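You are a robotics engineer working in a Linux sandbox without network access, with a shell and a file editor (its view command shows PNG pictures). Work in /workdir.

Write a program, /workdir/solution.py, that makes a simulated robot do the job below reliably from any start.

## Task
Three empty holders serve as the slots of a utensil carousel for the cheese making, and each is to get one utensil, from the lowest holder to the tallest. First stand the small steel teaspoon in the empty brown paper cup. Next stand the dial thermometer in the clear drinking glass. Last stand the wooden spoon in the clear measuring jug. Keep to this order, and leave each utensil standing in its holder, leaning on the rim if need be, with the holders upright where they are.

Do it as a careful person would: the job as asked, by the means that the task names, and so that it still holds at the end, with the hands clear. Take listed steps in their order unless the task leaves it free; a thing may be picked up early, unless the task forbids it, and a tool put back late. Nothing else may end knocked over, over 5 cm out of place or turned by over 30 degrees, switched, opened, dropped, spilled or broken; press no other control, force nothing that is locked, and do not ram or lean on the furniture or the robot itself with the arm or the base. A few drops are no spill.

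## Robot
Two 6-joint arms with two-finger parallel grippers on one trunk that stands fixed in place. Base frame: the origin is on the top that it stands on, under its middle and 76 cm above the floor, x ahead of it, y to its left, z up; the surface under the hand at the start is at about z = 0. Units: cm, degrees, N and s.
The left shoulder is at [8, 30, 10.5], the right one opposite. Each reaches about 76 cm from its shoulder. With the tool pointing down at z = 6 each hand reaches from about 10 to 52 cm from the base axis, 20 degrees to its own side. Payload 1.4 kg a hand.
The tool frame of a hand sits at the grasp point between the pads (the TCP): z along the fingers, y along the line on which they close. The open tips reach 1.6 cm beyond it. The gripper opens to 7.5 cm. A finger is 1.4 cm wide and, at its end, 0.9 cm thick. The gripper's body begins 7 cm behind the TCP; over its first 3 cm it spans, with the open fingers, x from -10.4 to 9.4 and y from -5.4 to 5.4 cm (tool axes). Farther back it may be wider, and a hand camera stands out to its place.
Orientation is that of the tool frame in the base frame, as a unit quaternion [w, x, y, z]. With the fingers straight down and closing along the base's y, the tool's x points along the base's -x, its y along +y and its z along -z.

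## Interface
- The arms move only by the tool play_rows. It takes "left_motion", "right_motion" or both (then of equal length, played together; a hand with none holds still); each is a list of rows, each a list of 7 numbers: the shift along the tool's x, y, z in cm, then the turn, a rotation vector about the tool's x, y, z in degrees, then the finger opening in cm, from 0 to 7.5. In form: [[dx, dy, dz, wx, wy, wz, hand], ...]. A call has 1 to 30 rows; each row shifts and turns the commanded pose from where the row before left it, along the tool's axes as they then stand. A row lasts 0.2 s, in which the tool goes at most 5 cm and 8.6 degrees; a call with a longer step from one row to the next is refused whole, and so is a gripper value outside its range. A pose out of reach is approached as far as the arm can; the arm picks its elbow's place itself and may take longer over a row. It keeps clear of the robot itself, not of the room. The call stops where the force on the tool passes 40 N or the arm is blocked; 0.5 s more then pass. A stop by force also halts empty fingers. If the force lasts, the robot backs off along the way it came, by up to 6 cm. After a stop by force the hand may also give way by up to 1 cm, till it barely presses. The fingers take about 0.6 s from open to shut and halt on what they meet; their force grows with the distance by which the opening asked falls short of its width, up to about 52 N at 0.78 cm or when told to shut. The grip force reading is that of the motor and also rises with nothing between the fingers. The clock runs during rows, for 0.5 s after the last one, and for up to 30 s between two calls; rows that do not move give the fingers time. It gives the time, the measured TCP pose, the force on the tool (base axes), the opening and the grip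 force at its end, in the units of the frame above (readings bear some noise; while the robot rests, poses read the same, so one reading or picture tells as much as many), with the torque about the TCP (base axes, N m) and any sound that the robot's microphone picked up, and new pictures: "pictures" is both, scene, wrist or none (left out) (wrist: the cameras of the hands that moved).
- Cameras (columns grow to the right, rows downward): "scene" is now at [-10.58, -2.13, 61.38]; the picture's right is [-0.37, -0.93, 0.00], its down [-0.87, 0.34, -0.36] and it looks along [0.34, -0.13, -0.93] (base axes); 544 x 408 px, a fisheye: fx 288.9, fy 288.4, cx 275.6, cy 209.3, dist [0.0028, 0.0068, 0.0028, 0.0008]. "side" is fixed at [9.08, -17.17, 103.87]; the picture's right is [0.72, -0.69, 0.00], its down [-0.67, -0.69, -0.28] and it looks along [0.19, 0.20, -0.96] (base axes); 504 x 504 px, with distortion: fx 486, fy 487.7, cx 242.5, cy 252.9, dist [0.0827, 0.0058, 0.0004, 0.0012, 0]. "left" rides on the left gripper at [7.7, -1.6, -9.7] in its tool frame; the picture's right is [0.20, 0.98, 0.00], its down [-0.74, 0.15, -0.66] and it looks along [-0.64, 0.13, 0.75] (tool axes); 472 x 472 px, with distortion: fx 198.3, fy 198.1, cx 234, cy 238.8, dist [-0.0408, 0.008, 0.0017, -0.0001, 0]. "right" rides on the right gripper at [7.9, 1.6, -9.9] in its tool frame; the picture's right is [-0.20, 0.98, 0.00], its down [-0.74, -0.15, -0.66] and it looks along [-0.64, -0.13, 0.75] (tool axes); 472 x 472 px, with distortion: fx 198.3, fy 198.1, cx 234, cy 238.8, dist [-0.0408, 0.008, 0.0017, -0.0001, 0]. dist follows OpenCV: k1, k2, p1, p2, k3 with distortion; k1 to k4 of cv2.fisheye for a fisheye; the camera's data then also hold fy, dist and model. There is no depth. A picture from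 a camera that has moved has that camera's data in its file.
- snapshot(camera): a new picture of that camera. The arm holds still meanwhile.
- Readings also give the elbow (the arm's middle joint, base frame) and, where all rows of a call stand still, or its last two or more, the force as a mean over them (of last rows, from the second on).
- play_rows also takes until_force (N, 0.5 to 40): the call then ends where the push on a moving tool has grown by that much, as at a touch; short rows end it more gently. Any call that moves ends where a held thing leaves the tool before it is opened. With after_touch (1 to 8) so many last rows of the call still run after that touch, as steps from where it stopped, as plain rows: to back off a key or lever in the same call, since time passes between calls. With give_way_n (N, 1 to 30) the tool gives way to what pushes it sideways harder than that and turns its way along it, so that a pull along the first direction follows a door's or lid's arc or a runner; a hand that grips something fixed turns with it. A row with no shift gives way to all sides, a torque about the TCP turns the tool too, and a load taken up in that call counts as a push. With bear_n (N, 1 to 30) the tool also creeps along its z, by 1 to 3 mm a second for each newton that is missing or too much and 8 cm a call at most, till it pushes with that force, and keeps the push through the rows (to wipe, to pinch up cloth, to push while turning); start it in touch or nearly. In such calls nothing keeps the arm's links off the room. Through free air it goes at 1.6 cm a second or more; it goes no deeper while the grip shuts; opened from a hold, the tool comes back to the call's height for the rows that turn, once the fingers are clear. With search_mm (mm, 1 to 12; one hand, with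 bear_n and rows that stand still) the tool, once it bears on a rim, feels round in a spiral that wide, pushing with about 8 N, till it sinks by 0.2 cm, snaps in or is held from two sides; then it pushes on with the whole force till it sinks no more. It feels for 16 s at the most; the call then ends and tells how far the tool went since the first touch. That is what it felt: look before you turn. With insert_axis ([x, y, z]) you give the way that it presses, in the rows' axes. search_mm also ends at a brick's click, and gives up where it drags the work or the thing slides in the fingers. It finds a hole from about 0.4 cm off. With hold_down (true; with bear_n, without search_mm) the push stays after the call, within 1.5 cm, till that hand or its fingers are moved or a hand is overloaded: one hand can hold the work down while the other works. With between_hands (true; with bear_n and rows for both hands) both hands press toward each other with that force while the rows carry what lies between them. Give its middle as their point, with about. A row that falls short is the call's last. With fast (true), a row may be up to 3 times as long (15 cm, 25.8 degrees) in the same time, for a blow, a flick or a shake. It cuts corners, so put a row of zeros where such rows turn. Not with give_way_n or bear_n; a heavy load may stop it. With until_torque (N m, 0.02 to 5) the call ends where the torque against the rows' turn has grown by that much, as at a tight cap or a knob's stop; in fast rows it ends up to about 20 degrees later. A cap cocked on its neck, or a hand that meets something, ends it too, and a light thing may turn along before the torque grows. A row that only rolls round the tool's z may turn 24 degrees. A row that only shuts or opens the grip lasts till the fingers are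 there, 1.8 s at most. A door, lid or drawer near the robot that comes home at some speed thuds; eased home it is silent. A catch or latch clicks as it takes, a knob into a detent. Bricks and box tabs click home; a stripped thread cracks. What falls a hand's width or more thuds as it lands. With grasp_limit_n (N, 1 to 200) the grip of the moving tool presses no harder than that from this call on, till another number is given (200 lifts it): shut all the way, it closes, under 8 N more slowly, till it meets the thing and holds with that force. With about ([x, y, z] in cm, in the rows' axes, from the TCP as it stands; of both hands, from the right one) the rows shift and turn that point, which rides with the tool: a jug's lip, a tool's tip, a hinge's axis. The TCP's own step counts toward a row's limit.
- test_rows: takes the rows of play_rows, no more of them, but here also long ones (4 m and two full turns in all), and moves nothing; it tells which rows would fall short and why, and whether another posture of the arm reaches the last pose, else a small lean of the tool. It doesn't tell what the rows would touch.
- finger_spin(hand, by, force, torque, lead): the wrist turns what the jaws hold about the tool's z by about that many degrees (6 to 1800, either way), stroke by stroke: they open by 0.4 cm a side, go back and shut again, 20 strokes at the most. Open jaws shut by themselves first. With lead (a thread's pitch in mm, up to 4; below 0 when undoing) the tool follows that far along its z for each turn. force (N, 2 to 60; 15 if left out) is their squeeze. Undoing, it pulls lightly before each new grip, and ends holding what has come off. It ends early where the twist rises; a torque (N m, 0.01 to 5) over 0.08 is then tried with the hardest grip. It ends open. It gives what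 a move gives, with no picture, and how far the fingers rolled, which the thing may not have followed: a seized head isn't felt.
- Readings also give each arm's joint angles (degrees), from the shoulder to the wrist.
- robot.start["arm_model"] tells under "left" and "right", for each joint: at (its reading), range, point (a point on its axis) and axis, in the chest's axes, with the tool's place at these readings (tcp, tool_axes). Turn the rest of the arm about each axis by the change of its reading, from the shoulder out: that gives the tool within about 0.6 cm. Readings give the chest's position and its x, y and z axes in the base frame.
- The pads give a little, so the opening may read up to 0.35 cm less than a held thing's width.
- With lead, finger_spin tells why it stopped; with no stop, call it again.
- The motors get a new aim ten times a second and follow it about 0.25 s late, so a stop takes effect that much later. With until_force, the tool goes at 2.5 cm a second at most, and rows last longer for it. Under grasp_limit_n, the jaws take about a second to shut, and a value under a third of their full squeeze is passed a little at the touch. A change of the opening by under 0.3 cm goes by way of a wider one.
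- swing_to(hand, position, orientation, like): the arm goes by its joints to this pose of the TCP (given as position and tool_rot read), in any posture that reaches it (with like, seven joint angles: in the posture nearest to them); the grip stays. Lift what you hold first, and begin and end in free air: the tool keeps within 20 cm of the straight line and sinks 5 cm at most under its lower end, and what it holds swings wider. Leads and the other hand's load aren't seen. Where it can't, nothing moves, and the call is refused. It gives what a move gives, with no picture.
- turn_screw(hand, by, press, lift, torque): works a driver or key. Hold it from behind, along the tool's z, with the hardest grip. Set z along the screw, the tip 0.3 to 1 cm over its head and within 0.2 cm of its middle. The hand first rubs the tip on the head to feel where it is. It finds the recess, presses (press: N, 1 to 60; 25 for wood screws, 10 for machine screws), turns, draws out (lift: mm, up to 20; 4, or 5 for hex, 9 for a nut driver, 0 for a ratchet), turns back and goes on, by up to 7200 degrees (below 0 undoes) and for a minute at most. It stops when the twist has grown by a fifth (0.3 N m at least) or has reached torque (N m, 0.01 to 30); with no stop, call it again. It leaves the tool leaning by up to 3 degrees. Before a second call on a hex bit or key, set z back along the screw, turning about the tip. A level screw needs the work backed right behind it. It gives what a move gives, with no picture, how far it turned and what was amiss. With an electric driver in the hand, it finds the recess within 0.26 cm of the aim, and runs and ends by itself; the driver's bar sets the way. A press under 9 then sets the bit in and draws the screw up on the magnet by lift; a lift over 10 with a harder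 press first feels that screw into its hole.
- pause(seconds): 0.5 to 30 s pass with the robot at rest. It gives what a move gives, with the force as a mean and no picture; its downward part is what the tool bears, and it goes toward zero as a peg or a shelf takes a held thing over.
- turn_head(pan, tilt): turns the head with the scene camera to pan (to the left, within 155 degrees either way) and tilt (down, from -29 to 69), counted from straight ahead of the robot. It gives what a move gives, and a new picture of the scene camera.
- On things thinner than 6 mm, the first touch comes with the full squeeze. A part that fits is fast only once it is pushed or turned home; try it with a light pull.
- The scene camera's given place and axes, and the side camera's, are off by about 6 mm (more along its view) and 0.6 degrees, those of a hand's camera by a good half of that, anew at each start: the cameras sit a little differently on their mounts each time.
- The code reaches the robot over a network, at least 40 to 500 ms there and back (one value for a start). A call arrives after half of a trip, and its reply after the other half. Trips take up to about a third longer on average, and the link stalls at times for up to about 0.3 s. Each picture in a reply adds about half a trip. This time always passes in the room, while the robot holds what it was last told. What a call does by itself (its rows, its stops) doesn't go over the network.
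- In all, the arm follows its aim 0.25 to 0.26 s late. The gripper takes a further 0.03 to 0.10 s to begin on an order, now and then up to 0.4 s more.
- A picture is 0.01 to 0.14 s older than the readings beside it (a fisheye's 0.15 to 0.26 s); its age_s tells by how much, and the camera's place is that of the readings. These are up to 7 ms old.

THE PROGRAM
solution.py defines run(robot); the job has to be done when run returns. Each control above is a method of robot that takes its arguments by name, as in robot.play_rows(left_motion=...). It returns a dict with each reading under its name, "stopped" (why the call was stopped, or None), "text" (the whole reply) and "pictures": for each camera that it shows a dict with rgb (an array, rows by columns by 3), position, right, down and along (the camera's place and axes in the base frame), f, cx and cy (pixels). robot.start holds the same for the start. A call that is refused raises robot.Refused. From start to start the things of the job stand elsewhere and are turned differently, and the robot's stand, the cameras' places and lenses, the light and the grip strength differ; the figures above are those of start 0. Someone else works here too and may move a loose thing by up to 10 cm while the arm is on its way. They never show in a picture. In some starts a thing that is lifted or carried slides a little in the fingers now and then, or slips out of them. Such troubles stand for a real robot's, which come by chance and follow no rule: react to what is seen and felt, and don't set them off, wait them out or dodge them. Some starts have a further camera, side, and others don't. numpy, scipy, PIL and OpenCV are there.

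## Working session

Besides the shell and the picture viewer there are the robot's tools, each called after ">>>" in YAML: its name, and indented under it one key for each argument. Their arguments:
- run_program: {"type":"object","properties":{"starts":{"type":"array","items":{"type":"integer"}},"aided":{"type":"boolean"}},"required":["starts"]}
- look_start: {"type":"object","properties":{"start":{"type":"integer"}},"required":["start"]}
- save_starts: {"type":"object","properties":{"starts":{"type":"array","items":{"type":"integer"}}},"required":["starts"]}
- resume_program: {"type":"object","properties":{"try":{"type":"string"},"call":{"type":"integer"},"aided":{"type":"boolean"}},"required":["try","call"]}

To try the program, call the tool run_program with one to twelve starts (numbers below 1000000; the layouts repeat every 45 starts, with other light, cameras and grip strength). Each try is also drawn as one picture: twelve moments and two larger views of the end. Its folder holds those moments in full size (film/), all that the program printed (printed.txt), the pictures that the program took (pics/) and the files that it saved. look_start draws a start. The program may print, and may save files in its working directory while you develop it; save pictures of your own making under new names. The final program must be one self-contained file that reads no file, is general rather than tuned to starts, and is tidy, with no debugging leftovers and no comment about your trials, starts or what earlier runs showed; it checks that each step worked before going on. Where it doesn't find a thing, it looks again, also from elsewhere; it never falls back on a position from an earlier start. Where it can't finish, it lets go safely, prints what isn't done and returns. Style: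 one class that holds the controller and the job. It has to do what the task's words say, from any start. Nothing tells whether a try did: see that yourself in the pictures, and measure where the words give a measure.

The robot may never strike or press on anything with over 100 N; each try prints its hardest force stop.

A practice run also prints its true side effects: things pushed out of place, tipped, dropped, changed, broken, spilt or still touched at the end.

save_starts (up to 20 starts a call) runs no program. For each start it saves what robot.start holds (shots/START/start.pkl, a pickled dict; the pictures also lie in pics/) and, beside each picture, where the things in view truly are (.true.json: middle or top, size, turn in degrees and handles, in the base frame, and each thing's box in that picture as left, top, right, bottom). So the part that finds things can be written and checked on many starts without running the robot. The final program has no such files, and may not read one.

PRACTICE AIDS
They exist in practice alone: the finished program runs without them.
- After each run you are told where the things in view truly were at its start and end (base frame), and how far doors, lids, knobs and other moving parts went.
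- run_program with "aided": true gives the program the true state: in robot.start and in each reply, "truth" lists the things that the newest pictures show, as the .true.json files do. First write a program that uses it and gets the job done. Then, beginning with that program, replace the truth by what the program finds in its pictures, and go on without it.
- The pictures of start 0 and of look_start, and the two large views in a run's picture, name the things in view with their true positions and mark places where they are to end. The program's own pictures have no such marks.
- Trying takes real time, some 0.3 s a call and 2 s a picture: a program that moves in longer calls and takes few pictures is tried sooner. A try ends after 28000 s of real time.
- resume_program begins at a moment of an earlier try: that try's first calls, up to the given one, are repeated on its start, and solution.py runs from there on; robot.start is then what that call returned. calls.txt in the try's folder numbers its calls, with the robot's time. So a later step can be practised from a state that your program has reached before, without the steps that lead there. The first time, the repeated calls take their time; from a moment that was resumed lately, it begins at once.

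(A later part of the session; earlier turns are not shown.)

```bash
cd /workdir/dev; sed -n 276,325p p_job.py; cat p_see.py p_find.py
```

```text
    def play(self, hand, rows, **options):
        """Play rows; tells whether they ran to their end."""
        for first in range(0, len(rows), 30):
            self.now = self.robot.play_rows(**{hand + "_motion": np.asarray(rows[first:first + 30]).tolist()}, **options)
            if self.held and not self.holds(*self.held[:2]):
                self.release(**options)
                return False
            if self.now["stopped"]:
                return False
        return True

    def slide(self, hand, position, tool, stride=2.0, **options):
        """Move the tool in a straight line; tells whether it got there."""
        ran = self.play(hand, self.rows_along(hand, position[None], tool[None], stride), **options)
        return ran and np.linalg.norm(self.pose(hand)[0] - position) < 1.5

    def travel(self, hand, goal):
        """Move the arm to a posture along a planned path."""
        for climb in (0.2, 0.05, 0.0):
            path = self.route(hand, goal, climb)
            if path is not None:
                centres, _, tools = forward(hand, path[1:])
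                return self.play(hand, self.rows_along(hand, centres[-1], tools, 3.0 if self.held else 4.0))
        raise RuntimeError(f"the {hand} arm has no clear way")

    def set_fingers(self, hand, opening, **options):
        self.opening[hand] = opening
        return self.play(hand, [[0, 0, 0, 0, 0, 0, opening]], **options)

    def release(self, **options):
        (hand, name, _), self.held = self.held, None
        self.set_fingers(hand, UTENSILS[name]["opening"], **options)

    def rise(self, hand):
        """Lift a hand straight up, above the holders."""
        position, tool = self.pose(hand)
        return position[2] > LIFTS[0] or self.slide(hand, *raised(hand, position, tool, LIFTS[0] + 1.5 - position[2]))

    def park(self, hand, swing=0):
        """Fold an arm up and out of the head's view."""
        goal = (PARK + [swing, 0, 0, 0, 0, 0]) * [-SENSE[hand][0], 1, 1, 1, 1, 1]
        for _ in range(3):
            if np.abs(self.joints(hand) - goal).max() < 8 or self.travel(hand, goal):
                return
        raise RuntimeError(f"the {hand} arm is held up")

    def touch_down(self, hand, position, tool):
        """Lower the fingertips until they meet the table; tells whether that happened at the expected height."""
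        if not self.slide(hand, position + 1.0 * UP, tool, 1.5):

WORK_AREA = ((0, 64), (-62, 78))
CLUTTER_AREA, CLUTTER_HEIGHT = ((0, 80), (-80, 95)), 21
CLUTTER_CORNER = np.array([CLUTTER_AREA[0][0], CLUTTER_AREA[1][0], 0.5])
MOUNT_SPREAD = np.array([0.3, 0.3, 0.5, 0.35, 0.35, 0.35])
SOFTNESS = 0.7


def project(picture, points):
    """Pixel coordinates of points in the base frame."""
    axes = np.float32([picture["right"], picture["down"], picture["along"]])
    local = (np.float32(points) - np.float32(picture["position"])) @ axes.T
    off_axis = np.hypot(local[..., 0], local[..., 1]) + 1e-6
    angle = np.arctan2(off_axis, local[..., 2])
    k = [float(value) for value in picture.get("dist", [0] * 5)]
    if picture.get("model") != "fisheye":
        angle, k = np.tan(np.minimum(angle, 1.2)), [k[0], k[1], k[4], 0.0]
    square = angle * angle
    scale = angle * (1 + square * (k[0] + square * (k[1] + square * (k[2] + square * k[3])))) / off_axis
    focus = np.float32([picture["f"], picture.get("fy", picture["f"])])
    return local[..., :2] * scale[..., None] * focus + np.float32([picture["cx"] - 0.5, picture["cy"] - 0.5])


def sample(image, pixels):
    """An image's values at rows of pixel coordinates; zero outside of it."""
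    return cv2.remap(image, np.ascontiguousarray(pixels), None, cv2.INTER_LINEAR)


def table_grid(window, step, height):
    """Points at one height over a window ((x from, x to), (y from, y to)), as rows and columns."""
    xs, ys = (np.arange(low, high, step) for low, high in window)
    return np.stack(np.broadcast_arrays(xs[:, None], ys, height), -1)


def around(place, reach):
    return [(value - reach, value + reach) for value in place[:2]]


def shrunk(picture, factor):
    lens = {key: factor * picture.get(key, picture["f"]) for key in ("f", "fy", "cx", "cy")}
    return dict(picture, rgb=cv2.resize(picture["rgb"], None, fx=factor, fy=factor, interpolation=cv2.INTER_AREA), **lens)


def blur(image, sigma):
    return cv2.GaussianBlur(image, (0, 0), sigma)


def slope(image):
    """An image's gradient as complex numbers."""
    return (cv2.Sobel(image, -1, 1, 0) + 1j * cv2.Sobel(image, -1, 0, 1)) / 8


def clear_of(picture, centres, radii):
    """The pixels of a picture that these balls leave uncovered."""
    shown = np.ones(picture["rgb"].shape[:2], np.uint8)
    ahead = (centres - picture["position"]) @ picture["along"] > radii
    for pixels in project(picture, ball_points(centres[ahead], 1.08 * radii[ahead])).reshape(-1, 26, 2):
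        cv2.fillConvexPoly(shown, cv2.convexHull(np.int32(np.round(pixels))), 0)
    return shown


def study(picture, centres, radii):
    """A picture together with the cues for finding things; the balls of the robot hide parts of it."""
    shown = cv2.erode(np.uint8(blur(picture["rgb"], 2).max(2) > 5), np.ones((7, 7))) * clear_of(picture, centres, radii)
    logs = np.log(blur(np.float32(picture["rgb"]), SOFTNESS) + 8)
    warmth = logs[..., 0] - logs[..., 2]
    top = project(picture, table_grid(WORK_AREA, 1.0, 0.0))
    usual = np.percentile(sample(warmth, top)[sample(shown, top) > 0], 65)
    bare = np.float32(np.abs(warmth / usual - 1) < 0.3) * shown

    def over_table(image, reach):
        return image - (blur(image * bare, reach) + 1e-3 * np.median(image[bare > 0])) / (blur(bare, reach) + 1e-3)

    light, yellow = logs.mean(2), logs[..., 1] - (logs[..., 0] + logs[..., 2]) / 2
    tones = np.dstack([-over_table(warmth, 16) / usual, np.clip(10 * over_table(yellow, 10), -0.6, 0.6),
                       np.clip(over_table(light, 6), -0.5, 0.5)])
    shade, tint = slope(light) * SOFTNESS / 0.02, slope(warmth) * SOFTNESS / 0.014
    edge = (shade ** 2 + tint ** 2) / (blur(np.abs(shade) ** 2 + np.abs(tint) ** 2, 2.5 * SOFTNESS) + 1)
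    tint = tint / np.sqrt(blur(np.abs(tint) ** 2, 2.5 * SOFTNESS) + 1)
    lines = np.dstack([edge.real, edge.imag, tint.real, tint.imag])
    return dict(picture, shown=np.float32(shown), logs=logs,
                lines=np.float32(lines * shown[..., None]), tones=np.float32(tones * shown[..., None]))


def line_cues(view, starts, ends):
    """For short steps of an outline: how clearly an edge runs there, and how much cooler its left side is."""
    starts, ends = project(view, starts), project(view, ends)
    x, y = np.moveaxis(unit(ends - starts + 1e-6), -1, 0)
    cues = sample(view["lines"], (starts + ends) / 2)
    return (y * y - x * x) * cues[..., 0] - 2 * x * y * cues[..., 1], x * cues[..., 3] - y * cues[..., 2]


def cut_down(view, shown):
    """A view with only these pixels left in it."""
    return dict(view, shown=view["shown"] * shown, lines=view["lines"] * shown[..., None], tones=view["tones"] * shown[..., None])


def without(view, surfaces):
    """A view with things cut out of it, each given by points on its surface."""
    covered = np.zeros(view["shown"].shape, np.uint8)
    for points in surfaces:
        cv2.fillConvexPoly(covered, cv2.convexHull(np.int32(project(view, points))), 1)
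    return cut_down(view, 1 - cv2.dilate(covered, np.ones((7, 7))))


def changes(before, after, shift=(0.0, 0.0)):
    """A view of how much is new, apart from soft shadows and from things that moved by a shift in pixels."""
    shown = before["shown"] * after["shown"]
    moved = cv2.warpAffine(before["logs"], np.c_[np.eye(2), shift], shown.shape[::-1])
    amounts = []
    for change in (after["logs"] - before["logs"], after["logs"] - moved):
        shadows = cv2.medianBlur(np.uint8(np.clip(128.5 + 100 * change * shown[..., None], 0, 255)), 35) / np.float32(100) - 1.28
        amounts.append(np.sqrt(((change - shadows) ** 2).mean(2)))
    return dict(after, shown=cv2.erode(shown, np.ones((3, 3))), new=np.min(amounts, 0))


def utensil_pattern(name):
    """Samples of a lying utensil as complex numbers round its middle, for each of its parts.

    A part has points on the outline, the outline's direction there, points inside and points around.
    """
    spec = UTENSILS[name]
    along, half = np.transpose(spec["outline"])
    side = spec["length"] / 2 - along + 1j * half
    corners = np.r_[side, side[::-1].conj(), side[0]]
    run = np.r_[0, np.cumsum(np.abs(np.diff(corners)))]
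    loop = np.interp(np.linspace(0, run[-1], 81), run, corners)
    outline, steps = (loop[1:] + loop[:-1]) / 2, np.diff(loop)
    balls = utensil_balls(name, spec["length"] / 16)
    inside = spec["length"] / 2 + balls[:, 0] + 1j * balls[:, 1]
    ends = np.outer((-1, 1), spec["length"] / 2 + np.array([1.2, 1.6, 2.0])).ravel()
    beside = np.r_[(outline - 1.4j * steps / np.abs(steps))[::2], ends]
    borders = [look[0] for look in UTENSIL_LOOKS[name][1:]]
    edge, inner, outer = (np.digitize(spec["length"] / 2 - points.real, borders) for points in (outline, inside, beside))
    return [(outline[edge == part], np.degrees(np.angle(steps[edge == part])), inside[inner == part], beside[outer == part])
            for part in range(len(borders) + 1)]


def remoteness(places, window):
    """What is taken off the score of a match for lying far from the middle of a window."""
    return 0.01 * np.maximum(np.linalg.norm(places[..., :2] - np.mean(window, 1), axis=-1) - 30, 0)


def match_utensil(view, name, window, yaws, step, surround=1.0):
    """The score and the place (x, y, yaw) of the best match for a lying utensil within a window."""
    rim = int((UTENSILS[name]["length"] / 2 + 2.5) / step) + 1
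    parts = []
    for (_, height, *weights), pattern in zip(UTENSIL_LOOKS[name], utensil_pattern(name)):
        grid = table_grid(np.add(window, [-rim * step, rim * step]), step, height)
        edge, cooler = np.moveaxis([line_cues(view, grid - d, grid + d) for d in 0.1 * heading(np.arange(12) * 15)], 1, 0)
        cool, yellow, light = np.moveaxis(sample(view["tones"], project(view, grid)), -1, 0)
        parts.append((np.concatenate([weights[0] * edge + side * weights[1] * cooler for side in (1, -1)]),
                      weights[2] * yellow + weights[3] * light, weights[4] * np.clip(np.abs(cool) - 0.05, 0, 0.5), *pattern))
    grid = grid[rim:-rim, rim:-rim]
    remote = remoteness(grid, window)

    def mean(points, layers):
        total = np.zeros(grid.shape[:2], np.float32)
        for cell, layer in zip(np.round(points / step) + rim * (1 + 1j), layers):
            total += layer[int(cell.real):, int(cell.imag):][:len(total), :total.shape[1]]
        return total / len(points)

    matches = []
    for yaw in yaws:
        spin = np.exp(1j * np.radians(yaw))
        total = sum(mean(outline * spin, (lines[k] for k in np.int32(np.round((angles + yaw) / 15)) % 24))
                    + mean(inside * spin, repeat(inner)) + surround * mean(beside * spin, repeat(outer))
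                    for lines, inner, outer, outline, angles, inside, beside in parts) - remote
        matches.append((total.max(), *grid.reshape(-1, 3)[np.argmax(total), :2], yaw))
    score, *place = max(matches)
    return score, np.array(place)
```

```bash
cd /workdir/dev; cat p_hold.py p_cal.py p_dev.py; cut -c1-200 p_looks.py; cat ed.py mock.py an3.py d1.py
```

```text
def holder_pattern(spec):
    """Samples of a holder seen along +x: its outlines as polylines, then points in its mouth and on its wall."""
    def on_cone(angles, rise, part=1.0):
        rise = np.reshape(rise, (-1, 1))
        return part * (spec["foot"] + (spec["rim"] - spec["foot"]) * rise) * heading(angles) + spec["height"] * rise * UP

    down = np.linspace(0.9, 0.1, 7)
    outlines = [on_cone(np.linspace(-103, 103, 15), 1), on_cone(np.linspace(103, 257, 12), 1), on_cone(103, down),
                on_cone(np.linspace(103, 257, 10), 0), on_cone(257, down[::-1])]
    mouth = on_cone(np.arange(0, 360, 45), 1, 0.55)
    wall = on_cone(np.tile([135, 165, 195, 225], 3), np.repeat([0.2, 0.45, 0.7], 4))
    return outlines, mouth, wall


def holder_cues(view, spec, centres):
    """For each place of a holder: how well its outlines and its tones are met."""
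    away = centres - view["position"]
    axes = turn(2, np.degrees(np.arctan2(away[:, 1], away[:, 0]))).transpose(0, 2, 1)
    outlines, mouth, wall = holder_pattern(spec)
    far, near, left, foot, right = (np.mean(line_cues(view, points[:, :-1], points[:, 1:]), -1)
                                    for points in (centres[:, None] + outline @ axes for outline in outlines))
    misfit = [np.minimum(np.abs(sample(view["tones"], project(view, centres[:, None] + points @ axes))[..., 0] - tone), 0.5).mean(1)
              for points, tone in zip((mouth, wall), spec["tones"])]
    return np.vstack([far, near, (left + right) / 2, foot, misfit]).T


def holder_scores(view, name, grid):
    return np.array([holder_cues(view, HOLDERS[name], row) for row in grid]) @ HOLDER_LOOKS[name]


def match_holder(view, name, window, step):
    """The score and the place (x, y, 0) of the best match for a holder within a window."""
    grid = table_grid(window, step, 0.0)
    scores = holder_scores(view, name, grid)
    return scores.max(), grid.reshape(-1, 3)[np.argmax(scores)]


def refine(view, name, place):
    """The score and the place of the best match for a thing close to a place."""
    if name in UTENSILS:
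        return match_utensil(view, name, around(place, 1.0), place[2] + np.arange(-4, 4.1, 0.5), 0.12)
    return match_holder(view, name, around(place, 1.0), 0.1)


def locate_holder(view, name):
    """The score and the place of the best match for a holder in the whole work area."""
    return refine(view, name, match_holder(view, name, WORK_AREA, 0.4)[1])


def locate_utensil(view, name, middle):
    """The score and the place of the best match for a lying utensil; it is expected in front of the holders' middle."""
    window = (0, 56), (middle[1] - 72, middle[1] + 72)
    score, place = refine(view, name, match_utensil(view, name, window, np.arange(0, 360, 3.0), 0.35)[1])
    return score - remoteness(place, window), place


def shift_of(before, after, name, place):
    """How strongly two views suggest that a thing has left its place, or has turned up near it."""
    if name in UTENSILS:
        return refine(before, name, place)[0] - refine(after, name, place)[0]
    grid = table_grid(around(place, 11.25), 0.45, 0.0)
    old, new = holder_scores(before, name, grid), holder_scores(after, name, grid)
    there = np.linalg.norm(grid - place, axis=-1) < 1.5
    return (old - maximum_filter(new, 5))[there].max() + (new - maximum_filter(old, 5)).max()


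def possible_handles(view, centre):
    """Points on the jug's handle in all directions that the view leaves open. The handle shows as a pale bar."""
    yaws = np.arange(0, 360, 5.0)
    handles = jug_handle(centre, yaws)

    def coolness(shift):
        pixels = project(view, handles[:, 2:] + shift)
        return np.where(sample(view["shown"], pixels) > 0.99, sample(view["tones"], pixels)[..., 0], np.nan)

    bare = np.all([np.abs(coolness(out * heading(yaws)[:, None])) < 0.05 for out in (-0.5, 0, 0.5)], 0).any(1)
    aside = 1.3 * unit(np.cross(centre - view["position"], UP))
    bar = np.nan_to_num(np.clip(coolness(0) - np.maximum(coolness(aside), coolness(-aside)), -0.1, 0.15)).mean(1)
    return handles[bar > 0.08 if bar.max() > 0.1 else ~bare].reshape(-1, 3)


def clutter_distances(view, known, extra):
    """Distances, on a grid of 1 cm, from whatever else may stand on the table, and from some extra points.

    A spot counts as taken for most of the way up to where the view shows bare table, or a known thing, behind it.
    """
    foreign = np.uint8(blur(np.abs(view["tones"][..., 0]), 1.2) > 0.1)
    foreign = cv2.morphologyEx(foreign, cv2.MORPH_CLOSE, np.ones((5, 5)))
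    foreign = cv2.morphologyEx(foreign * np.uint8(without(view, known)["shown"]), cv2.MORPH_OPEN, np.ones((5, 5)))
    layers = [sample(foreign | (view["shown"] < min(z, 1)), project(view, table_grid(CLUTTER_AREA, 1.0, 1.4 * z + 0.5)))
              for z in range(CLUTTER_HEIGHT)]
    solid = np.pad(np.logical_and.accumulate(np.dstack(layers), 2), ((0, 0), (0, 0), (0, 12)))
    solid[tuple(np.int32(np.round(extra - CLUTTER_CORNER)).T)] = True
    return distance_transform_edt(~solid) - 0.5


def rod_evidence(view, name, ends, axes):
    """For poses of a utensil: the apparent length (cm) over which a new rod shows there, less that over which none does."""
    spec = UTENSILS[name]
    along = np.arange(0.2, spec["length"], 0.4)
    points = ends[:, None] - along[:, None] * axes[:, None, :, 0]
    aside = np.cross(unit(points - view["position"]), axes[:, None, :, 0])
    apparent = 0.4 * np.linalg.norm(aside, axis=-1)
    aside = unit(aside) * (np.interp(along, *np.transpose(spec["outline"]))[:, None] + 0.6)
    left, middle, right = (sample(view["new"], project(view, points + side * aside)) for side in (-1, 0, 1))
    ridge = np.clip((middle - (left + right) / 2) / spec["contrast"], -1, 1) - 0.25
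    return (apparent * ridge * sample(view["shown"], project(view, points))).sum(1)


def best_fit(score, spread, random):
    """The numbers with the highest score, sought in ever narrower clouds that start round zero."""
    cloud = random.normal(0, spread, (4000, len(spread))) * random.choice([0.3, 1.0], (4000, len(spread)))
    for scale in (0.15, 0.1, 0.05, 0.02):
        best = cloud[np.argsort(score(cloud))[-int(300 * scale):]]
        cloud = np.vstack([best, random.choice(best, 800) + random.normal(0, np.multiply(scale, spread), (800, len(spread)))])
    return cloud[np.argmax(score(cloud))]


def slipped(grip, slips):
    """Grips after slips: shifts along the utensil's axes (cm), then turns about its y and z (degrees)."""
    return grip[0] + slips[..., :3], turn(2, -slips[..., 4]) @ turn(1, -slips[..., 3]) @ grip[1]


def seen_slip(view, name, position, tool, grip, random):
    """How a held utensil has slipped in the fingers, and the evidence for it. It mostly slides and pivots downward."""
    overhang = -grip[0][0] - UTENSILS[name]["balance"]
    down = np.array([4.0, 0.7, 0.7, 40 if overhang > -2 else 10, 3.0])
    up = np.array([1.2, 0.7, 0.7, 40 if overhang < 2 else 10, 3.0])

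    def evidence(slips):
        return rod_evidence(view, name, *held_pose(position, tool, slipped(grip, slips)))

    def score(slips):
        rarity = ((slips / np.where(slips < 0, down, up)) ** 2).sum(1) / 2
        rarity += 0.7 * np.log1p((slips[:, [0, 3]] / [1.0, 4.0]) ** 2).sum(1)
        return evidence(slips) - 0.3 * rarity

    slip = best_fit(score, [2.0, 0.8, 0.8, 25, 4], random)
    return slip, evidence(slip[None])[0]


def seen_leaning(view, name, centre, random):
    """The pose, from the holder's middle, in which a utensil shows best in its holder, and the evidence for it."""
    holder = STEPS[name]

    def poses(numbers):
        foothold = numbers[:, 0] + 1j * numbers[:, 1]
        return leaning(holder, numbers[:, 2], foothold / np.maximum(np.abs(foothold) / (HOLDERS[holder]["foot"] - 0.5), 1))

    def evidence(numbers):
        ends, axes = poses(numbers)
        return rod_evidence(view, name, centre + ends, axes)

    numbers = best_fit(evidence, [4, 4, 180], random)[None]
    return [part[0] for part in poses(numbers)], evidence(numbers)[0]


def remounted(picture, error):
    """A picture whose camera is shifted (cm) and turned (degrees) about its own axes."""
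    axes = np.array([picture["right"], picture["down"], picture["along"]], float)
    right, down, along = Rotation.from_rotvec(error[3:], degrees=True).as_matrix().T @ axes
    return dict(picture, position=picture["position"] + error[:3] @ axes, right=right, down=down, along=along)


def mount_error(picture):
    """How the head's camera sits on its mount, told from the inner ends of the plates under the arms."""
    view = study(picture, np.zeros((0, 3)), np.zeros(0))
    shifts = table_grid(around((0, 0), 3.5), 0.08, 0.0).reshape(-1, 1, 3)
    corners = np.array([(3.4, 5.5, 0), (3.4, 9.4, 0), (2.8, 10, 0), (-2.8, 10, 0), (-3.4, 9.4, 0), (-3.4, 5.5, 0)])
    marks = []
    for foot in FOOT.values():
        outline = foot + [-0.1, 0, 0.5] - np.sign(foot[1]) * np.linspace(corners[:-1], corners[1:], 4, axis=1)
        starts, ends = outline[:, :-1].reshape(-1, 3), outline[:, 1:].reshape(-1, 3)
        fit = np.sum(line_cues(view, shifts + starts, shifts + ends), 0).mean(1)
        if fit.max() > 1.2:
            marks.append((outline[2].mean(0), project(view, outline[2].mean(0) + shifts[np.argmax(fit), 0])))

    def misfit(error):
        misses = [(project(remounted(view, error), mark) - pixel) / 0.3 for mark, pixel in marks]
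        return np.concatenate(misses + [error / MOUNT_SPREAD])

    return least_squares(misfit, np.full(6, 0.1), diff_step=0.1).x


class Dev(UtensilJob):
    def __init__(self, robot):
        super().__init__(robot)
        self.log = []

    def note(self, tag, **values):
        self.log.append(dict(tag=tag, now={k: v for k, v in self.now.items() if k not in ("pictures", "text")}, held=self.held, **values))

    def play(self, hand, rows, **options):
        had = self.held
        ok = super().play(hand, rows, **options)
        if had: self.note("carry", w=self.now[had[0] + "_grip_width"], g=self.now[had[0] + "_grip_force"])
        if not ok and "until_force" not in options:
            print("STOP", self.now["clock"], self.now["stopped"], had and had[1], self.now[hand + "_grip_width"])
        return ok

    def set_fingers(self, hand, opening, **options):
        ok = super().set_fingers(hand, opening, **options)
        if "pictures" not in options: self.note("fingers", hand=hand, opening=opening)
        return ok

    def release(self, **options):
        self.note("release", w=self.now[self.held[0] + "_grip_width"], g=self.now[self.held[0] + "_grip_force"])
        super().release(**options)

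    def look(self, hand="left", pictures="scene"):
        view = super().look(hand, pictures)
        import sys
        self.note("look", hand=hand, pictures=self.now["pictures"], caller=sys._getframe(1).f_code.co_name, mount=self.mount, where=dict(self.where))
        return view

    def slide(self, hand, position, tool, *a, **k):
        ok = super().slide(hand, position, tool, *a, **k)
        p, R = self.pose(hand)
        self.note("slide", miss=p - position, turn=Rotation.from_matrix(R @ tool.T).as_rotvec(degrees=True), force="until_force" in k, ok=ok)
        return ok

    def disturbed(self, view, names):
        d = super().disturbed(view, names)
        if d: print("disturbed", self.now["clock"], [n[:4] for n in names], np.round(self.log[-1]["shifts"], 2))
        return d


def run(robot):
    import pickle, time
    job = Dev(robot)
    try:
        job.run()
    finally:
        print("clock", job.now["clock"], "cpu", round(time.process_time()))
        pickle.dump(job.log, open("log.pkl", "wb"))
# For each part of a lying utensil: where it begins, the height at which its outline is seen, and the weights of an
# edge there, a cooler inside, a yellower inside, a lighter inside and foreign tones around. A good match gives 1.
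UTENSIL_LOOKS = {
    "teaspoon": [(0, 1.15, 0.21, 0.15, -0.28, -0.15, -1.0), (4.7, 1.3, 0.13, 0.03, 0.0, -0.12, -1.2),
                 (9.3, 0.65, 0.19, 0.03, -0.08, -0.24, -2.2)],
    "dial thermometer": [(0, 0.7, 0.22, 0.60, -0.69, -0.34, -1.8), (19.3, 1.15, 0.05, 0.25, -0.46, 0.0, -1.5)],
    "wooden spoon": [(0, 1.0, 0.26, -0.25, 1.35, 0.5, -2.2), (8.6, 0.6, 0.36, 0.0, 1.2, 0.25, -6.4)],
}
# For a holder: the weights of an edge and of a cooler inside at the far rim, the near rim, the sides and the foot,
# then those of the misfit of its tones in the mouth and on the wall.
HOLDER_LOOKS = {
    "paper cup": (0.16, -0.03, 0.24, -0.23, 0.12, 0.0, 0.16, -0.05, -0.45, -0.22),
    "drinking glass": (0.42, -0.05, 0.22, 0.26, 0.11, 0.16, 0.16, 0.25, -0.98, -1.19),
    "measuring jug": (0.16, 0.12, 0.15, -0.16, 0.17, 0.31, 0.13, 0.1, -0.51, -0.63),
}
def sub(f,a,b):
    s=open(f).read(); assert s.count(a)==1,(f,s.count(a),a); open(f,'w').write(s.replace(a,b))
def between(f,a,b,new):
    s=open(f).read(); i=s.index(a); j=s.index(b,i) if b else len(s); open(f,'w').write(s[:i]+new+s[j:])
from common import *
import traceback,time,sys,io,contextlib
exec(''.join(open('/workdir/dev/'+f).read() for f in ['p_head.py','p_kin.py','p_model.py','p_looks.py','p_see.py','p_find.py','p_hold.py','p_cal.py','p_job.py']))
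np.set_printoptions(precision=1,suppress=True,linewidth=200)
class Mock:
    Refused=KeyboardInterrupt
    def __init__(s,n):
        d,s.T,s.A=load(n); s.start=d; s.st=dict(d,stopped=None); s.rows=0; s.worst=99; s.jump=0; s.name=None; s.bad=''
    def play_rows(s,left_motion=None,right_motion=None,**k):
        s.st=dict(s.st)
        for h,rows in(('left',left_motion),('right',right_motion)):
            if rows is None: continue
            assert len(rows)<=30
            p=np.array(s.st[h+'_position'],float); w,x,y,z=s.st[h+'_tool_rot']; R=Rotation.from_quat([x,y,z,w]).as_matrix()
            q0=inverse(h,p,R)[0]
            for r in rows:
                assert np.linalg.norm(r[:3])<=5 and np.linalg.norm(r[3:6])<=8.6,r
                p=p+R@r[:3]; R=R@Rotation.from_rotvec(r[3:6],degrees=True).as_matrix(); s.rows+=1
                q,m=inverse(h,p,R)
                if m<0.5 and m<s.worst: s.bad=f'{[f.name for f in traceback.extract_stack()[-5:-2]]} {q} {p}'
                s.worst=min(s.worst,m); s.jump=max(s.jump,np.abs(q-q0).max()); q0=q
                if k.get('until_force') and p[2]<1.9: break
            x,y,z,w=Rotation.from_matrix(R).as_quat()
            s.st[h+'_position']=p; s.st[h+'_tool_rot']=[w,x,y,z]; s.st[h+'_joint angles']=np.insert(q*SENSE[h]+[0,0,0,0,90,0],2,0); s.st[h+'_grip_width']=rows[-1][6] or np.mean(UTENSILS[s.name]['held'])
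        return s.st
    def turn_head(s,**k): return s.st
def truth_place(t):
    p=np.array([*t['centre'][:2],t['yaw']],float)
    if t['name']=='measuring jug': p[:2]-=1.4*heading(t['yaw'])[:2]
    return p*([1,1,0] if t['name'] in HOLDERS else 1)
mount_error=lambda p: np.zeros(6)
seen_slip=lambda *a:(np.zeros(5),5); changes=lambda *a:None; without=lambda v,*a:v
class J(UtensilJob):
    def __init__(s,r):
        super().__init__(r); s.true={n:truth_place(r.T[n]) for n in [*HOLDERS,*UTENSILS]}; s.out=''
        s.view=dict(position=np.array([-12,0,62.]))
        solid=np.zeros((80,175,33),bool); P=[jug_handle(s.true['measuring jug'],np.array([r.T['measuring jug']['yaw']]))[0]]
        if 'paper cup of salt' in r.T: P.append(cone_points(np.r_[r.T['paper cup of salt']['centre'][:2],0],HOLDERS['paper cup']))
        solid[tuple(np.int32(np.round(np.vstack(P)-CLUTTER_CORNER)).clip(0).T)]=True; s.C=distance_transform_edt(~solid)-0.5
    def survey(s,t=None):
        for h in HANDS: s.park(h)
        s.where={n:p for n,p in s.true.items() if n not in s.standing and not(s.held and s.held[1]==n)}; s.clutter=s.C
    def look(s,*a): return s.view
    def disturbed(s,*a): return False
    def line_up(s,h,n,place,g): s.robot.name=n; return place
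    def lay_down(s,place=None): n=s.held[1]; super().lay_down(place); s.true[n]=place; s.out+=' LAY'
    def route(s,h,g,c):
        t0=time.time(); p=super().route(h,g,c)
        if p is None: s.out+=f' NOWAY{c}({time.time()-t0:.0f}s)'
        return p
    def note(s,tag,**v):
        if tag=='slip': p,R=s.pose(s.held[0]); pass
        if tag=='choose': s.out+=' | c%.1f'%v['cost']
        if tag=='insertion': s.out+=' '+s.held[0][0]+'%.0f'%(-s.held[2][0][0])
def one(n):
    if n>=1000: o=pickle.load(open('mc.pkl','rb'))[n-1000]; m=Mock(o[0]); j=J(m); j.true=o[3]; j.C=o[4]
    else: m=Mock(n); j=J(m)
    pass; t0=time.time(); f=io.StringIO()
    with contextlib.redirect_stdout(f): j.run()
    return f'{n} m{m.worst:.0f} {time.time()-t0:.0f}s {j.out} {m.bad[:30]} {f.getvalue()[:80]}'
if __name__=='__main__':
    from multiprocessing import Pool
    with Pool(2) as p:
        for o in p.imap(one,[int(a) for a in sys.argv[1:]] or range(45)): print(o,flush=True)
from an import *
for r in sys.argv[1:]:
    L=load_log(r); o='== '+r; mx={}
    for i,e in enumerate(L):
        now=e['now']; T=TT(e); tag=e['tag']
        if tag=='look': caller=e['caller']
        if tag=='choose': o+='\n %.0fs c%.1f'%(now['clock'],e['cost'])
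        elif tag=='gripped': h=e['hand']; o+=f' GRIP {h[0]} {e["name"][:4]} w{now[h+"_grip_width"]} z{(now[h+"_position"]-e["target"])[2]:.1f}'
        elif tag=='insertion': o+=' i%.1f'%e['cost']
        elif tag=='slip':
            h,n,g=e['held']; p,R=pose(now,h); o+=f' S{e["evidence"]:.1f}[{e["slip"][0]:.1f},{e["slip"][3]:.0f}]'
            if n in T: d=held_pose(p,R,slipped(g,e['slip'])); o+='e%.1f'%np.linalg.norm(d[0]-d[1][:,0]*UTENSILS[n]['length']/2-T[n]['centre'])
        elif tag=='inside': o+=' IN%.1f'%(now[e["hand"]+"_position"]-e["target"])[2]
        elif tag=='standing': o+=f' ST{e["evidence"]:.1f}'
        elif tag=='shifts':
            mx[caller]=max(mx.get(caller,0),max(e['shifts']))
            if max(e['shifts'])>0.45: o+=f' ALARM{i}:{caller[:4]},{e["names"][np.argmax(e["shifts"])][:4]}{max(e["shifts"]):.2f}'
        elif tag=='line_up' and e['score']<0.55: o+=' LU%.2f'%e['score']
        elif tag=='slide' and not e['ok'] and not e['force']: o+=' MISS%.1f'%np.linalg.norm(e['miss'])
        elif tag=='find':
            n=e['name']
            if 0.52<e["score"]<0.76 or (n in HOLDERS and e['score']<0.68): o+=f' f{i}:{n[:3]}{e["score"]:.2f}'
            if e['score']>0.68 and n in T and np.linalg.norm((e['place']-truth_place(T[n]))[:2])>1.5: o+=f' OFF{i}:{n[:3]}'
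    print(o,{k[:4]:round(float(v),2) for k,v in mx.items()})
from an import *
name=sys.argv[1] if len(sys.argv)>1 else 'dial thermometer'; H=STEPS[name]; S=HOLDERS[H]
for f in sorted(sum((glob.glob(f'/workdir/runs/{p}*/log.pkl') for p in sys.argv[2:] or ['017','02']),[])):
    L=pickle.load(open(f,'rb')); T={}
    for i,e in enumerate(L):
        T=dict(T,**TT(e))
        if e['tag']=='inside' and e['name']==name:
            k=next(k for k in range(i,len(L)) if L[k]['tag']=='look'); t=TT(L[k]); T=dict(T,**t)
            st=[x for x in L[i:i+25] if x['tag']=='standing']; h,n,g=e['held']
            fin=TT(st[0]).get(name) if st else None
            if name not in t: print(f[-20:-8],'hidden', fin and fin['centre'][2]); continue
            tip,d=ends(t[name]); c=np.array([*truth_place(T[H])[:2],0]); u=unit(d*[1,1,0]); v=np.cross(UP,u)
            rim=tip-d*(S['height']-tip[2])/-d[2]; p,R=pose(e['now'],h)
            print(f[-20:-8],h[0],'grip %.1f'%-g[0][0],'lean %.0f/%.0f'%(np.degrees(np.arccos(-d[2])),np.degrees(np.arccos(-e['axes'][2,0]))),'tip a%.1f l%.1f z%.1f'%((tip-c)@u,(tip-c)@v,tip[2]),'rim a%.1f l%.1f'%((rim-c)@u,(rim-c)@v),'yz %.2f'%R[2,1],'zz %.2f'%R[2,2],'dz %.1f'%(p-e['target'])[2],'end',fin and fin['centre'][2])
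```

```bash
cd /workdir/dev; export OMP_NUM_THREADS=1 OPENBLAS_NUM_THREADS=1; python d1.py; cat an.py | head -40; cat pk5.py; ls ../runs
```

```text
017_start101 r grip 17.9 lean 28/30 tip a1.7 l0.4 z1.6 rim a-3.3 l0.4 yz 0.18 zz -0.48 dz 0.1 end 11.1
017_start102 l grip 15.5 lean 16/30 tip a-1.1 l0.9 z0.3 rim a-4.1 l0.9 yz -0.47 zz -0.35 dz 0.2 end 11.2
017_start103 r grip 17.0 lean 24/33 tip a0.5 l-0.2 z0.5 rim a-4.4 l-0.2 yz 0.41 zz -0.35 dz 0.4 end 11.1
017_start104 l grip 18.5 lean 23/33 tip a1.7 l0.1 z0.4 rim a-2.8 l0.1 yz -0.40 zz -0.64 dz 0.2 end 11.1
017_start105 r grip 17.5 lean 21/30 tip a-0.3 l-0.1 z0.7 rim a-4.4 l-0.1 yz 0.38 zz -0.36 dz 0.0 end 11.0
021_start106 l grip 16.3 lean 19/33 tip a0.3 l-0.5 z1.4 rim a-3.2 l-0.5 yz -0.38 zz -0.38 dz 0.2 end 11.0
021_start107 l grip 17.3 lean 24/33 tip a1.7 l0.2 z0.9 rim a-3.0 l0.2 yz -0.34 zz -0.52 dz -0.0 end 11.1
021_start108 l grip 17.9 lean 21/30 tip a0.2 l-0.4 z1.5 rim a-3.7 l-0.4 yz -0.37 zz -0.28 dz 0.4 end 11.1
021_start109 r grip 17.3 lean 30/30 tip a2.3 l0.3 z1.7 rim a-3.1 l0.3 yz -0.01 zz -0.48 dz -0.0 end 11.2
021_start111 r grip 17.3 lean 30/30 tip a2.2 l0.6 z1.7 rim a-3.3 l0.6 yz -0.02 zz -0.51 dz 0.0 end 11.2
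021_start113 r grip 17.4 lean 27/30 tip a2.3 l0.3 z2.1 rim a-2.3 l0.3 yz 0.03 zz -0.47 dz 0.3 end 11.2
022_start100 r grip 17.0 lean 23/33 tip a0.1 l0.2 z0.4 rim a-4.4 l0.2 yz 0.53 zz -0.01 dz 0.0 end 11.1
022_start112 r grip 17.1 lean 27/30 tip a2.3 l0.1 z1.4 rim a-2.6 l0.1 yz 0.16 zz -0.50 dz -0.1 end 11.1
022_start114 l grip 16.3 lean 15/30 tip a-1.4 l1.1 z0.6 rim a-4.2 l1.1 yz -0.50 zz -0.24 dz -0.0 end 11.9
022_start115 r grip 17.6 lean 28/33 tip a1.9 l0.6 z1.3 rim a-3.3 l0.6 yz 0.20 zz -0.50 dz 0.0 end 11.1
022_start116 l grip 13.9 lean 28/30 tip a2.0 l0.6 z2.8 rim a-2.5 l0.6 yz 0.01 zz -0.37 dz -0.1 end 11.1
022_start118 r grip 15.5 lean 21/33 tip a-0.0 l-0.9 z0.4 rim a-4.3 l-0.9 yz 0.52 zz 0.02 dz 0.5 end 11.1
022_start119 r grip 16.6 lean 30/30 tip a0.3 l0.2 z4.1 rim a-3.8 l0.2 yz 0.01 zz -0.32 dz 0.2 end 11.2
022_start120 l grip 14.1 lean 30/30 tip a2.2 l-0.1 z2.2 rim a-3.0 l-0.1 yz 0.02 zz -0.34 dz -0.0 end 11.2
024_start117 r grip 17.0 lean 30/30 tip a2.7 l-0.1 z2.7 rim a-2.2 l-0.1 yz 0.21 zz -0.43 dz 0.7 end 11.1
024_start121 l grip 15.3 lean 21/33 tip a1.3 l-0.6 z0.8 rim a-2.8 l-0.6 yz 0.36 zz -0.08 dz -0.1 end 11.1
024_start122 l grip 19.3 lean 21/30 tip a0.8 l0.2 z1.4 rim a-3.1 l0.2 yz 0.47 zz -0.27 dz -0.0 end 11.1
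024_start123 r grip 14.5 lean 31/30 tip a1.8 l0.7 z1.7 rim a-3.9 l0.7 yz 0.01 zz -0.33 dz -0.3 end 8.8
024_start124 l grip 18.5 lean 26/30 tip a0.8 l-0.4 z1.9 rim a-3.8 l-0.4 yz -0.40 zz -0.33 dz 0.2 end 11.2
024_start125 r grip 14.0 lean 27/30 tip a2.1 l0.3 z1.7 rim a-2.8 l0.3 yz 0.02 zz -0.28 dz 0.0 end 11.1
024_start126 r grip 15.8 lean 21/33 tip a0.7 l0.6 z0.4 rim a-3.4 l0.6 yz 0.52 zz 0.01 dz -0.2 end 11.1
024_start127 r grip 15.6 lean 24/33 tip a0.9 l0.1 z0.8 rim a-3.7 l0.1 yz 0.50 zz -0.02 dz -0.0 end 11.1
024_start128 r grip 18.0 lean 21/33 tip a1.0 l-0.2 z1.2 rim a-2.9 l-0.2 yz -0.40 zz -0.70 dz 0.0 end 11.1
024_start129 r grip 16.8 lean 34/33 tip a3.1 l0.1 z2.9 rim a-2.5 l0.1 yz 0.01 zz -0.56 dz 0.2 end 11.1
024_start132 l grip 17.4 lean 22/30 tip a1.8 l-0.8 z1.0 rim a-2.4 l-0.8 yz -0.46 zz -0.55 dz -0.1 end 11.1
from data import *
np.set_printoptions(precision=1,suppress=True,linewidth=220)
def TT(e): return {t['name']:t for t in e['now'].get('truth',[])}
def ends(t):
    L=UTENSILS[t['name']]['length']; span=t['foot_top_z'][1]-t['foot_top_z'][0]
    s=np.clip((span-{'teaspoon':1.0,'dial thermometer':0.5,'wooden spoon':0.6}[t['name']])/L,0,1); d=np.r_[np.sqrt(1-s*s)*heading(t['yaw'])[:2],-s]
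    return np.array(t['centre'])+d*L/2,d
def pose(now,h):
    w,x,y,z=now[h+'_tool_rot']; return np.array(now[h+'_position']),Rotation.from_quat([x,y,z,w]).as_matrix()
def load_log(r): return pickle.load(open(glob.glob(f'/workdir/runs/*{r}/log.pkl')[-1] if '_' in r else sorted(glob.glob(f'/workdir/runs/*_start{r}/log.pkl'))[-1],'rb'))
if __name__=='__main__':
    L=load_log(sys.argv[1]); lo,hi=(float(a) for a in (sys.argv[2:4] or (0,1e9))); o=''
    for i,e in enumerate(L):
        now=e['now']; T=TT(e); tag=e['tag']
        if not lo<=now['clock']<=hi: continue
        if tag=='look':
            o+=f'\n{i} {now["clock"]:.0f} {e["caller"][:6]}'
            if e['held'] and e['held'][1] in T:
                h,n,g=e['held']; p,R=pose(now,h); A=R@g[1].T; tip,d=ends(T[n]); o+=f' w{now[h+"_grip_width"]} tiperr {(tip-(p-A@g[0]))@A}'
        elif tag=='find':
            n=e['name']; o+=f' {n[:3]} {e["score"]:.2f}'
            if e['score']>0.68 and n in T: o+=f'({np.linalg.norm((e["place"]-truth_place(T[n]))[:2]):.1f})'
        elif tag=='shifts': o+=' sh'+','.join('%.2f'%s for s in e['shifts'])
        elif tag=='line_up': d=e['seen']-e['place']; o+=f' lu {e["score"]:.2f} a{d@heading(e["place"][2]):.1f} l{d@heading(e["place"][2]+90):.1f} y{d[2]:.0f}'
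        elif tag=='choose': o+=' | c%.1f (%.1f %.1f %.1f)'%(e['cost'],e['pick'],e['setting'],e['direct'])
        elif tag=='insertion': o+=' i%.1f'%e['cost']
        elif tag=='slide': o+=f' {"T" if e["force"] else "s"}{"" if e["ok"] else "!"}{np.linalg.norm(e["miss"]):.1f}/{np.linalg.norm(e["turn"]):.0f}'
        elif tag=='gripped': h=e['hand']; o+=f' GRIP {h[0]} {e["name"][:4]} w{now[h+"_grip_width"]} d{now[h+"_position"]-e["target"]}'
        elif tag=='slip': o+=f' SLIP {e["evidence"]:.1f} {e["slip"]}'
        elif tag=='seen_grip': o+=f' sg {e["evidence"]:.1f} {e["slide"]} {e["turn"]}'
        elif tag=='inside': o+=f' IN d{now[e["hand"]+"_position"]-e["target"]}'
        elif tag=='standing':
            o+=f' STAND {e["evidence"]:.1f} az{np.degrees(np.arctan2(e["axis"][1],e["axis"][0])):.0f}'
            if e['name'] in T: t=T[e['name']]; o+=f'/{t["yaw"]} z{t["foot_top_z"]}'
    print(o)
from an import *
eye=np.array([-9.5,3.5,63.])
P=np.vstack([table_grid(((2,50),(-10,72)),3,0.).reshape(-1,3)]+[table_grid(((32,58),(-5,76)),4,z).reshape(-1,3) for z in (10.,20.,30.,38.)])
def hid(c,r):
    along=(c-eye)@unit(P-eye).T; m=((c-eye)**2).sum(-1,keepdims=True)-along**2
    return (m<(r[:,None]+0.8)**2).any(-2)
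rng=np.random.default_rng(0); tree=cKDTree(ball_points(*stand_balls()))
q=rng.uniform([-60,-60,25,-80,0,0],[70,40,165,60,0,0],(30000,6)); q[0]=[4,-42,100,18,0,0]
w=forward('left',q)[0][3]-FOOT['left']; ok=((w*heading(q[:,0])).sum(1)>8)&(q[:,1:4].sum(1)>-20); q=q[ok]
c,r=arm_balls('left',q,hand_balls('left',4)); g=free_space(c,r,tree).min(1)
low=(c[:,:-3,2]-r[:-3]).min(1); reach=(np.linalg.norm((c-FOOT['left'])[...,:2],axis=-1)+r).max(1)
ok=(g>3)&(low>20)&(reach<36); ok[0]=True; q,c=q[ok],c[ok]
H=np.concatenate([hid(c[k:k+100],r) for k in range(0,len(c),100)]); both=(H&H[0]).mean(1); print(len(q),H[0].mean())
for ymin,ymax in ((-60,-30),(-30,-10),(-10,15),(15,70)):
    m=np.flatnonzero((q[:,0]>ymin)&(q[:,0]<ymax))
    for k in m[np.argsort(both[m])[:3]]: print(np.round(q[k,:4]),'both %.3f alone %.3f'%(both[k],H[k].mean()),forward('left',q[k])[0][4])
for k in np.argsort(H.mean(1))[:4]: print('alone',np.round(q[k,:4]),H[k].mean())
004_start0
005_start0
005_start3
006_start0
006_start3
007_start0
007_start3
008_start0
008_start1
008_start4
008_start5
008_start6
011_start100
011_start101
011_start102
012_start0
012_start102
012_start5
013_start102
014_start102
015_start102
016_start102
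017_start100
017_start101
017_start102
017_start103
017_start104
017_start105
018_start102
019_start102
020_start102
021_start106
021_start107
021_start108
021_start109
021_start110
021_start111
021_start112
021_start113
022_start100
022_start110
022_start112
022_start114
022_start115
022_start116
022_start117
022_start118
022_start119
022_start120
023_start101
023_start112
023_start119
024_start117
024_start121
024_start122
024_start123
024_start124
024_start125
024_start126
024_start127
024_start128
024_start129
024_start130
024_start132
025_start123
026_start123
027_start123
028_start123
029_start123
030_start130Traceback (most recent call last):
  File "/workdir/dev/d1.py", line 6, in <module>
    T=dict(T,**TT(e))
               ~~^^^
  File "/workdir/dev/an.py", line 3, in TT
    def TT(e): return {t['name']:t for t in e['now'].get('truth',[])}
                                            ~^^^^^^^
KeyError: 'now'
```

```bash
cd /workdir/dev; export OMP_NUM_THREADS=1 OPENBLAS_NUM_THREADS=1; python an3.py 120 024_start132 116 024_start121; cat data.py common.py | head -60; cat v9.py
```

```text
== 120 f5:dri0.55 f7:dri0.54 f9:dri0.71 f11:dri0.51 f13:dri0.49 OFF14:dri f16:mea0.68 f18:mea0.69 f20:mea0.66 f22:mea0.74 f26:woo0.61 f28:woo0.59 f30:woo0.56 f32:woo0.53 f36:tea0.58 f38:tea0.62 f40:tea0.71 f42:tea0.59 f44:tea0.62 f49:dri0.59 f51:dri0.70 f53:dri0.59 f55:dri0.61 f57:dri0.51 OFF58:dri f60:mea0.70 f61:woo0.56 f63:woo0.56 f65:woo0.54
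 233s c0.7 ALARM83:come,teas0.70 f87:dri0.65 f89:dri0.61 f91:dri0.60 f93:dri0.62 f95:dri0.46 OFF96:dri f98:mea0.65 f101:woo0.54 f103:woo0.60 f106:tea0.56 f108:tea0.58 f112:tea0.58 f114:tea0.58
 353s c3.9 GRIP l teas w0.12 z0.4 f149:dri0.65 f151:dri0.52 f153:dri0.73 f155:mea0.70 ST0.2 f157:woo0.57 f159:woo0.55 f161:woo0.57
 473s c0.2 GRIP l teas w0.13 z0.5 i0.0 S4.9[0.4,3]e0.8 IN0.0 f202:dri0.69 f203:mea0.65 ST4.4 f205:woo0.63
 527s c3.7 GRIP l dial w0.23 z-0.1 i0.6 S11.4[-0.3,-2]e0.4 IN-0.0 f240:dri0.66 f241:mea0.61 ST7.3 f243:woo0.63
 594s c4.5 GRIP l wood w1.02 z-0.0 i3.1 S0.0[0.0,-0]e0.4 IN-0.0 f278:dri0.65 f279:mea0.69 ST3.3 {'come': 0.7, 'pick': 0.04, 'aim': 0.28, 'set_': 0.06}
== 024_start132 f5:dri0.62 f15:dri0.65 f16:mea0.74
 29s c0.4 GRIP l teas w0.43 z0.0 i0.2 S4.9[1.2,-4]e0.2 S4.6[0.4,0]e0.3 IN-0.1 f66:dri0.66 ST6.0
 88s c2.1 GRIP l dial w0.25 z0.4 i1.7 S8.3[0.5,-5]e1.0 S10.5[-0.1,1]e0.7 S11.0[-0.0,1]e0.8 ALARM110:aim,meas0.47 f115:dri0.65 f116:mea0.74 OFF117:woo i0.7 S10.2[-0.2,1]e0.8 ALARM124:aim,meas0.46 IN-0.1 f138:dri0.67 f139:mea0.73 ST2.2
 179s c1.5 GRIP l wood w1.06 z0.6 i1.3 S4.6[0.0,-3]e4.7 ALARM170:aim,meas1.59 f175:dri0.65 f176:mea0.71 f179:mea0.63 f182:mea0.69 f187:mea0.74 i1.1 S10.7[-1.3,-20]e5.6 i2.2 S5.4[-7.2,17]e4.5 ALARM205:aim,meas0.94 f210:dri0.62 f211:mea0.74 i2.2 S5.9[-5.9,20]e3.2 i1.7 S10.5[-0.7,-25]e5.5 iinf f249:dri0.64 f250:mea0.75 ST0.1
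 305s c2.6 ALARM257:come,wood1.56 f260:dri0.64 f261:mea0.75
 326s c2.3 ALARM267:come,wood1.61 LU0.53 GRIP l wood w1.1 z0.7 i0.4 S8.8[-2.8,-3]e1.0 i1.3 S4.5[0.5,6]e1.5 S3.7[0.1,2]e1.6 IN0.2 f317:dri0.62 f318:mea0.71 ST12.7 {'come': 1.61, 'pick': 0.23, 'aim': 1.59, 'set_': 0.11}
== 116 f6:mea0.71 f8:mea0.76 f10:woo0.60 f12:woo0.63 f14:woo0.61 f16:woo0.66 f18:woo0.66 f26:mea0.73 f27:woo0.63
 68s c0.6 ALARM39:come,teas0.53 f44:mea0.73 f45:woo0.63
 99s c0.6 LU0.48 GRIP l teas w0.59 z-0.1 i0.2 S2.0[0.5,-2]e1.2 IN0.2 f81:mea0.74 ST2.3 f83:woo0.62
 165s c4.2 GRIP l dial w0.24 z-0.2 MISS11.9 f108:mea0.74 ST-1.0 f110:woo0.63
 212s c3.5 GRIP l dial w0.25 z-0.3 i0.6 S11.0[-0.2,-3]e1.6 IN-0.1 f146:mea0.76 ST9.9 f148:woo0.68
 279s c4.7 GRIP l wood w1.0 z0.3 f184:mea0.75 ST-1.9 f186:woo0.58
 369s c0.8 GRIP l wood w1.0 z0.4 MISS0.2 f216:mea0.76 ST-1.9 f218:woo0.52 f222:woo0.72 f226:woo0.63
 455s c0.8 GRIP l wood w1.01 z0.4 MISS0.4 f253:mea0.76 ST-1.9 f259:woo0.73
 511s c4.7 GRIP l wood w1.0 z-0.6 f296:mea0.75 ST-1.9 f298:woo0.57 f302:woo0.71 OFF302:woo OFF306:woo
 614s c0.9 GRIP l wood w1.05 z0.3 i0.7 S8.0[-0.9,1]e1.1 S8.0[-0.0,0]e1.3 IN-0.0 f347:mea0.76 ST8.8 {'come': 0.53, 'pick': 0.13, 'aim': 0.15, 'set_': 0.1}
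== 024_start121 f6:mea0.64 f8:mea0.69 f10:mea0.61 f19:dri0.62 f20:mea0.73
 51s c0.2 GRIP l teas w0.69 z-0.0 i0.0 S6.0[-0.2,4]e0.3 IN0.0 f64:dri0.62 f65:mea0.69 ST6.3
 110s c0.6 GRIP l dial w0.23 z-0.0 i0.0 S14.7[0.7,18]e0.6 i0.8 S12.6[-0.0,1]e0.4 IN-0.1 f116:dri0.73 f117:mea0.72 ST6.6
 176s c1.2 GRIP l wood w1.01 z-0.0 i1.0 S4.1[-0.6,2]e0.7 IN-0.1 f162:dri0.72 f163:mea0.74 ST9.3 {'come': 0.15, 'pick': 0.08, 'aim': 0.18, 'set_': 0.07}
from common import *
import cv2, time, sys
exec(''.join(open('/workdir/dev/'+f).read() for f in ['p_head.py','p_kin.py','p_model.py','p_looks.py','p_see.py','p_find.py','p_hold.py','p_cal.py']))
np.set_printoptions(precision=2,suppress=True,linewidth=200)
def joints(now,hand): return (np.array(now[hand+'_joint angles'])[[0,1,3,4,5,6]]-[0,0,0,0,90,0])*SENSE[hand]
def robot_balls(now):
    parts=[arm_balls(h,joints(now,h),hand_balls(h,now[h+'_grip_width'])) for h in HANDS]
    C=[p[0] for p in parts]; R=[p[1] for p in parts]
    c,r=stand_balls(); C.append(c); R.append(r)
    return np.vstack(C),np.concatenate(R)
def truth_place(t):
    p=np.array([*t['centre'][:2],t['yaw']],float)
    if t['name']=='measuring jug': p[:2]-=1.4*heading(t['yaw'])[:2]
    return p
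def cases(kind='all'):
    if kind in('all','shots'):
        for s in sorted(int(x) for x in os.listdir('/workdir/shots')):
            d,T,A=load(s); yield f's{s}',d,T
    if kind in('all','logs'):
        for f in sorted(glob.glob('/workdir/runs/*/log.pkl')):
            if f.split('/')[3]<'007': continue
            for i,e in enumerate(pickle.load(open(f,'rb'))):
                if e['tag']=='survey' and 'truth' in e['scene']:
                    yield f.split('/')[3][1:].replace('_start','_')+f'.{i}',e['scene'],{t['name']:t for t in e['scene']['truth']}
def mkview(now,cam='scene'): return study(now['pictures'][cam],*robot_balls(now))
import pickle, json, glob, os, numpy as np
def load(s):
    d=pickle.load(open(f'/workdir/shots/{s}/start.pkl','rb'))
    T={}
    allt=[]
    for f in sorted(glob.glob(f'/workdir/shots/{s}/pics/*.true.json')):
        for t in json.load(open(f))['things']:
            if not any(t['name']==u['name'] and t['centre']==u['centre'] for u in allt):
                allt.append(t)
            T.setdefault(t['name'],t)
    return d,T,allt
from rods import *
ims=[]
for a in sys.argv[1:]:
    r,i=a.split(':'); L=load_log(r); i=int(i)
    while L[i]['tag']!='look': i-=1
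    ims.append(L[i]['pictures']['scene']['rgb'])
while len(ims)%3: ims.append(ims[0]*0)
cv2.imwrite('/tmp/v9.png',np.vstack([np.hstack(ims[k:k+3]) for k in range(0,len(ims),3)])[...,::-1])
```

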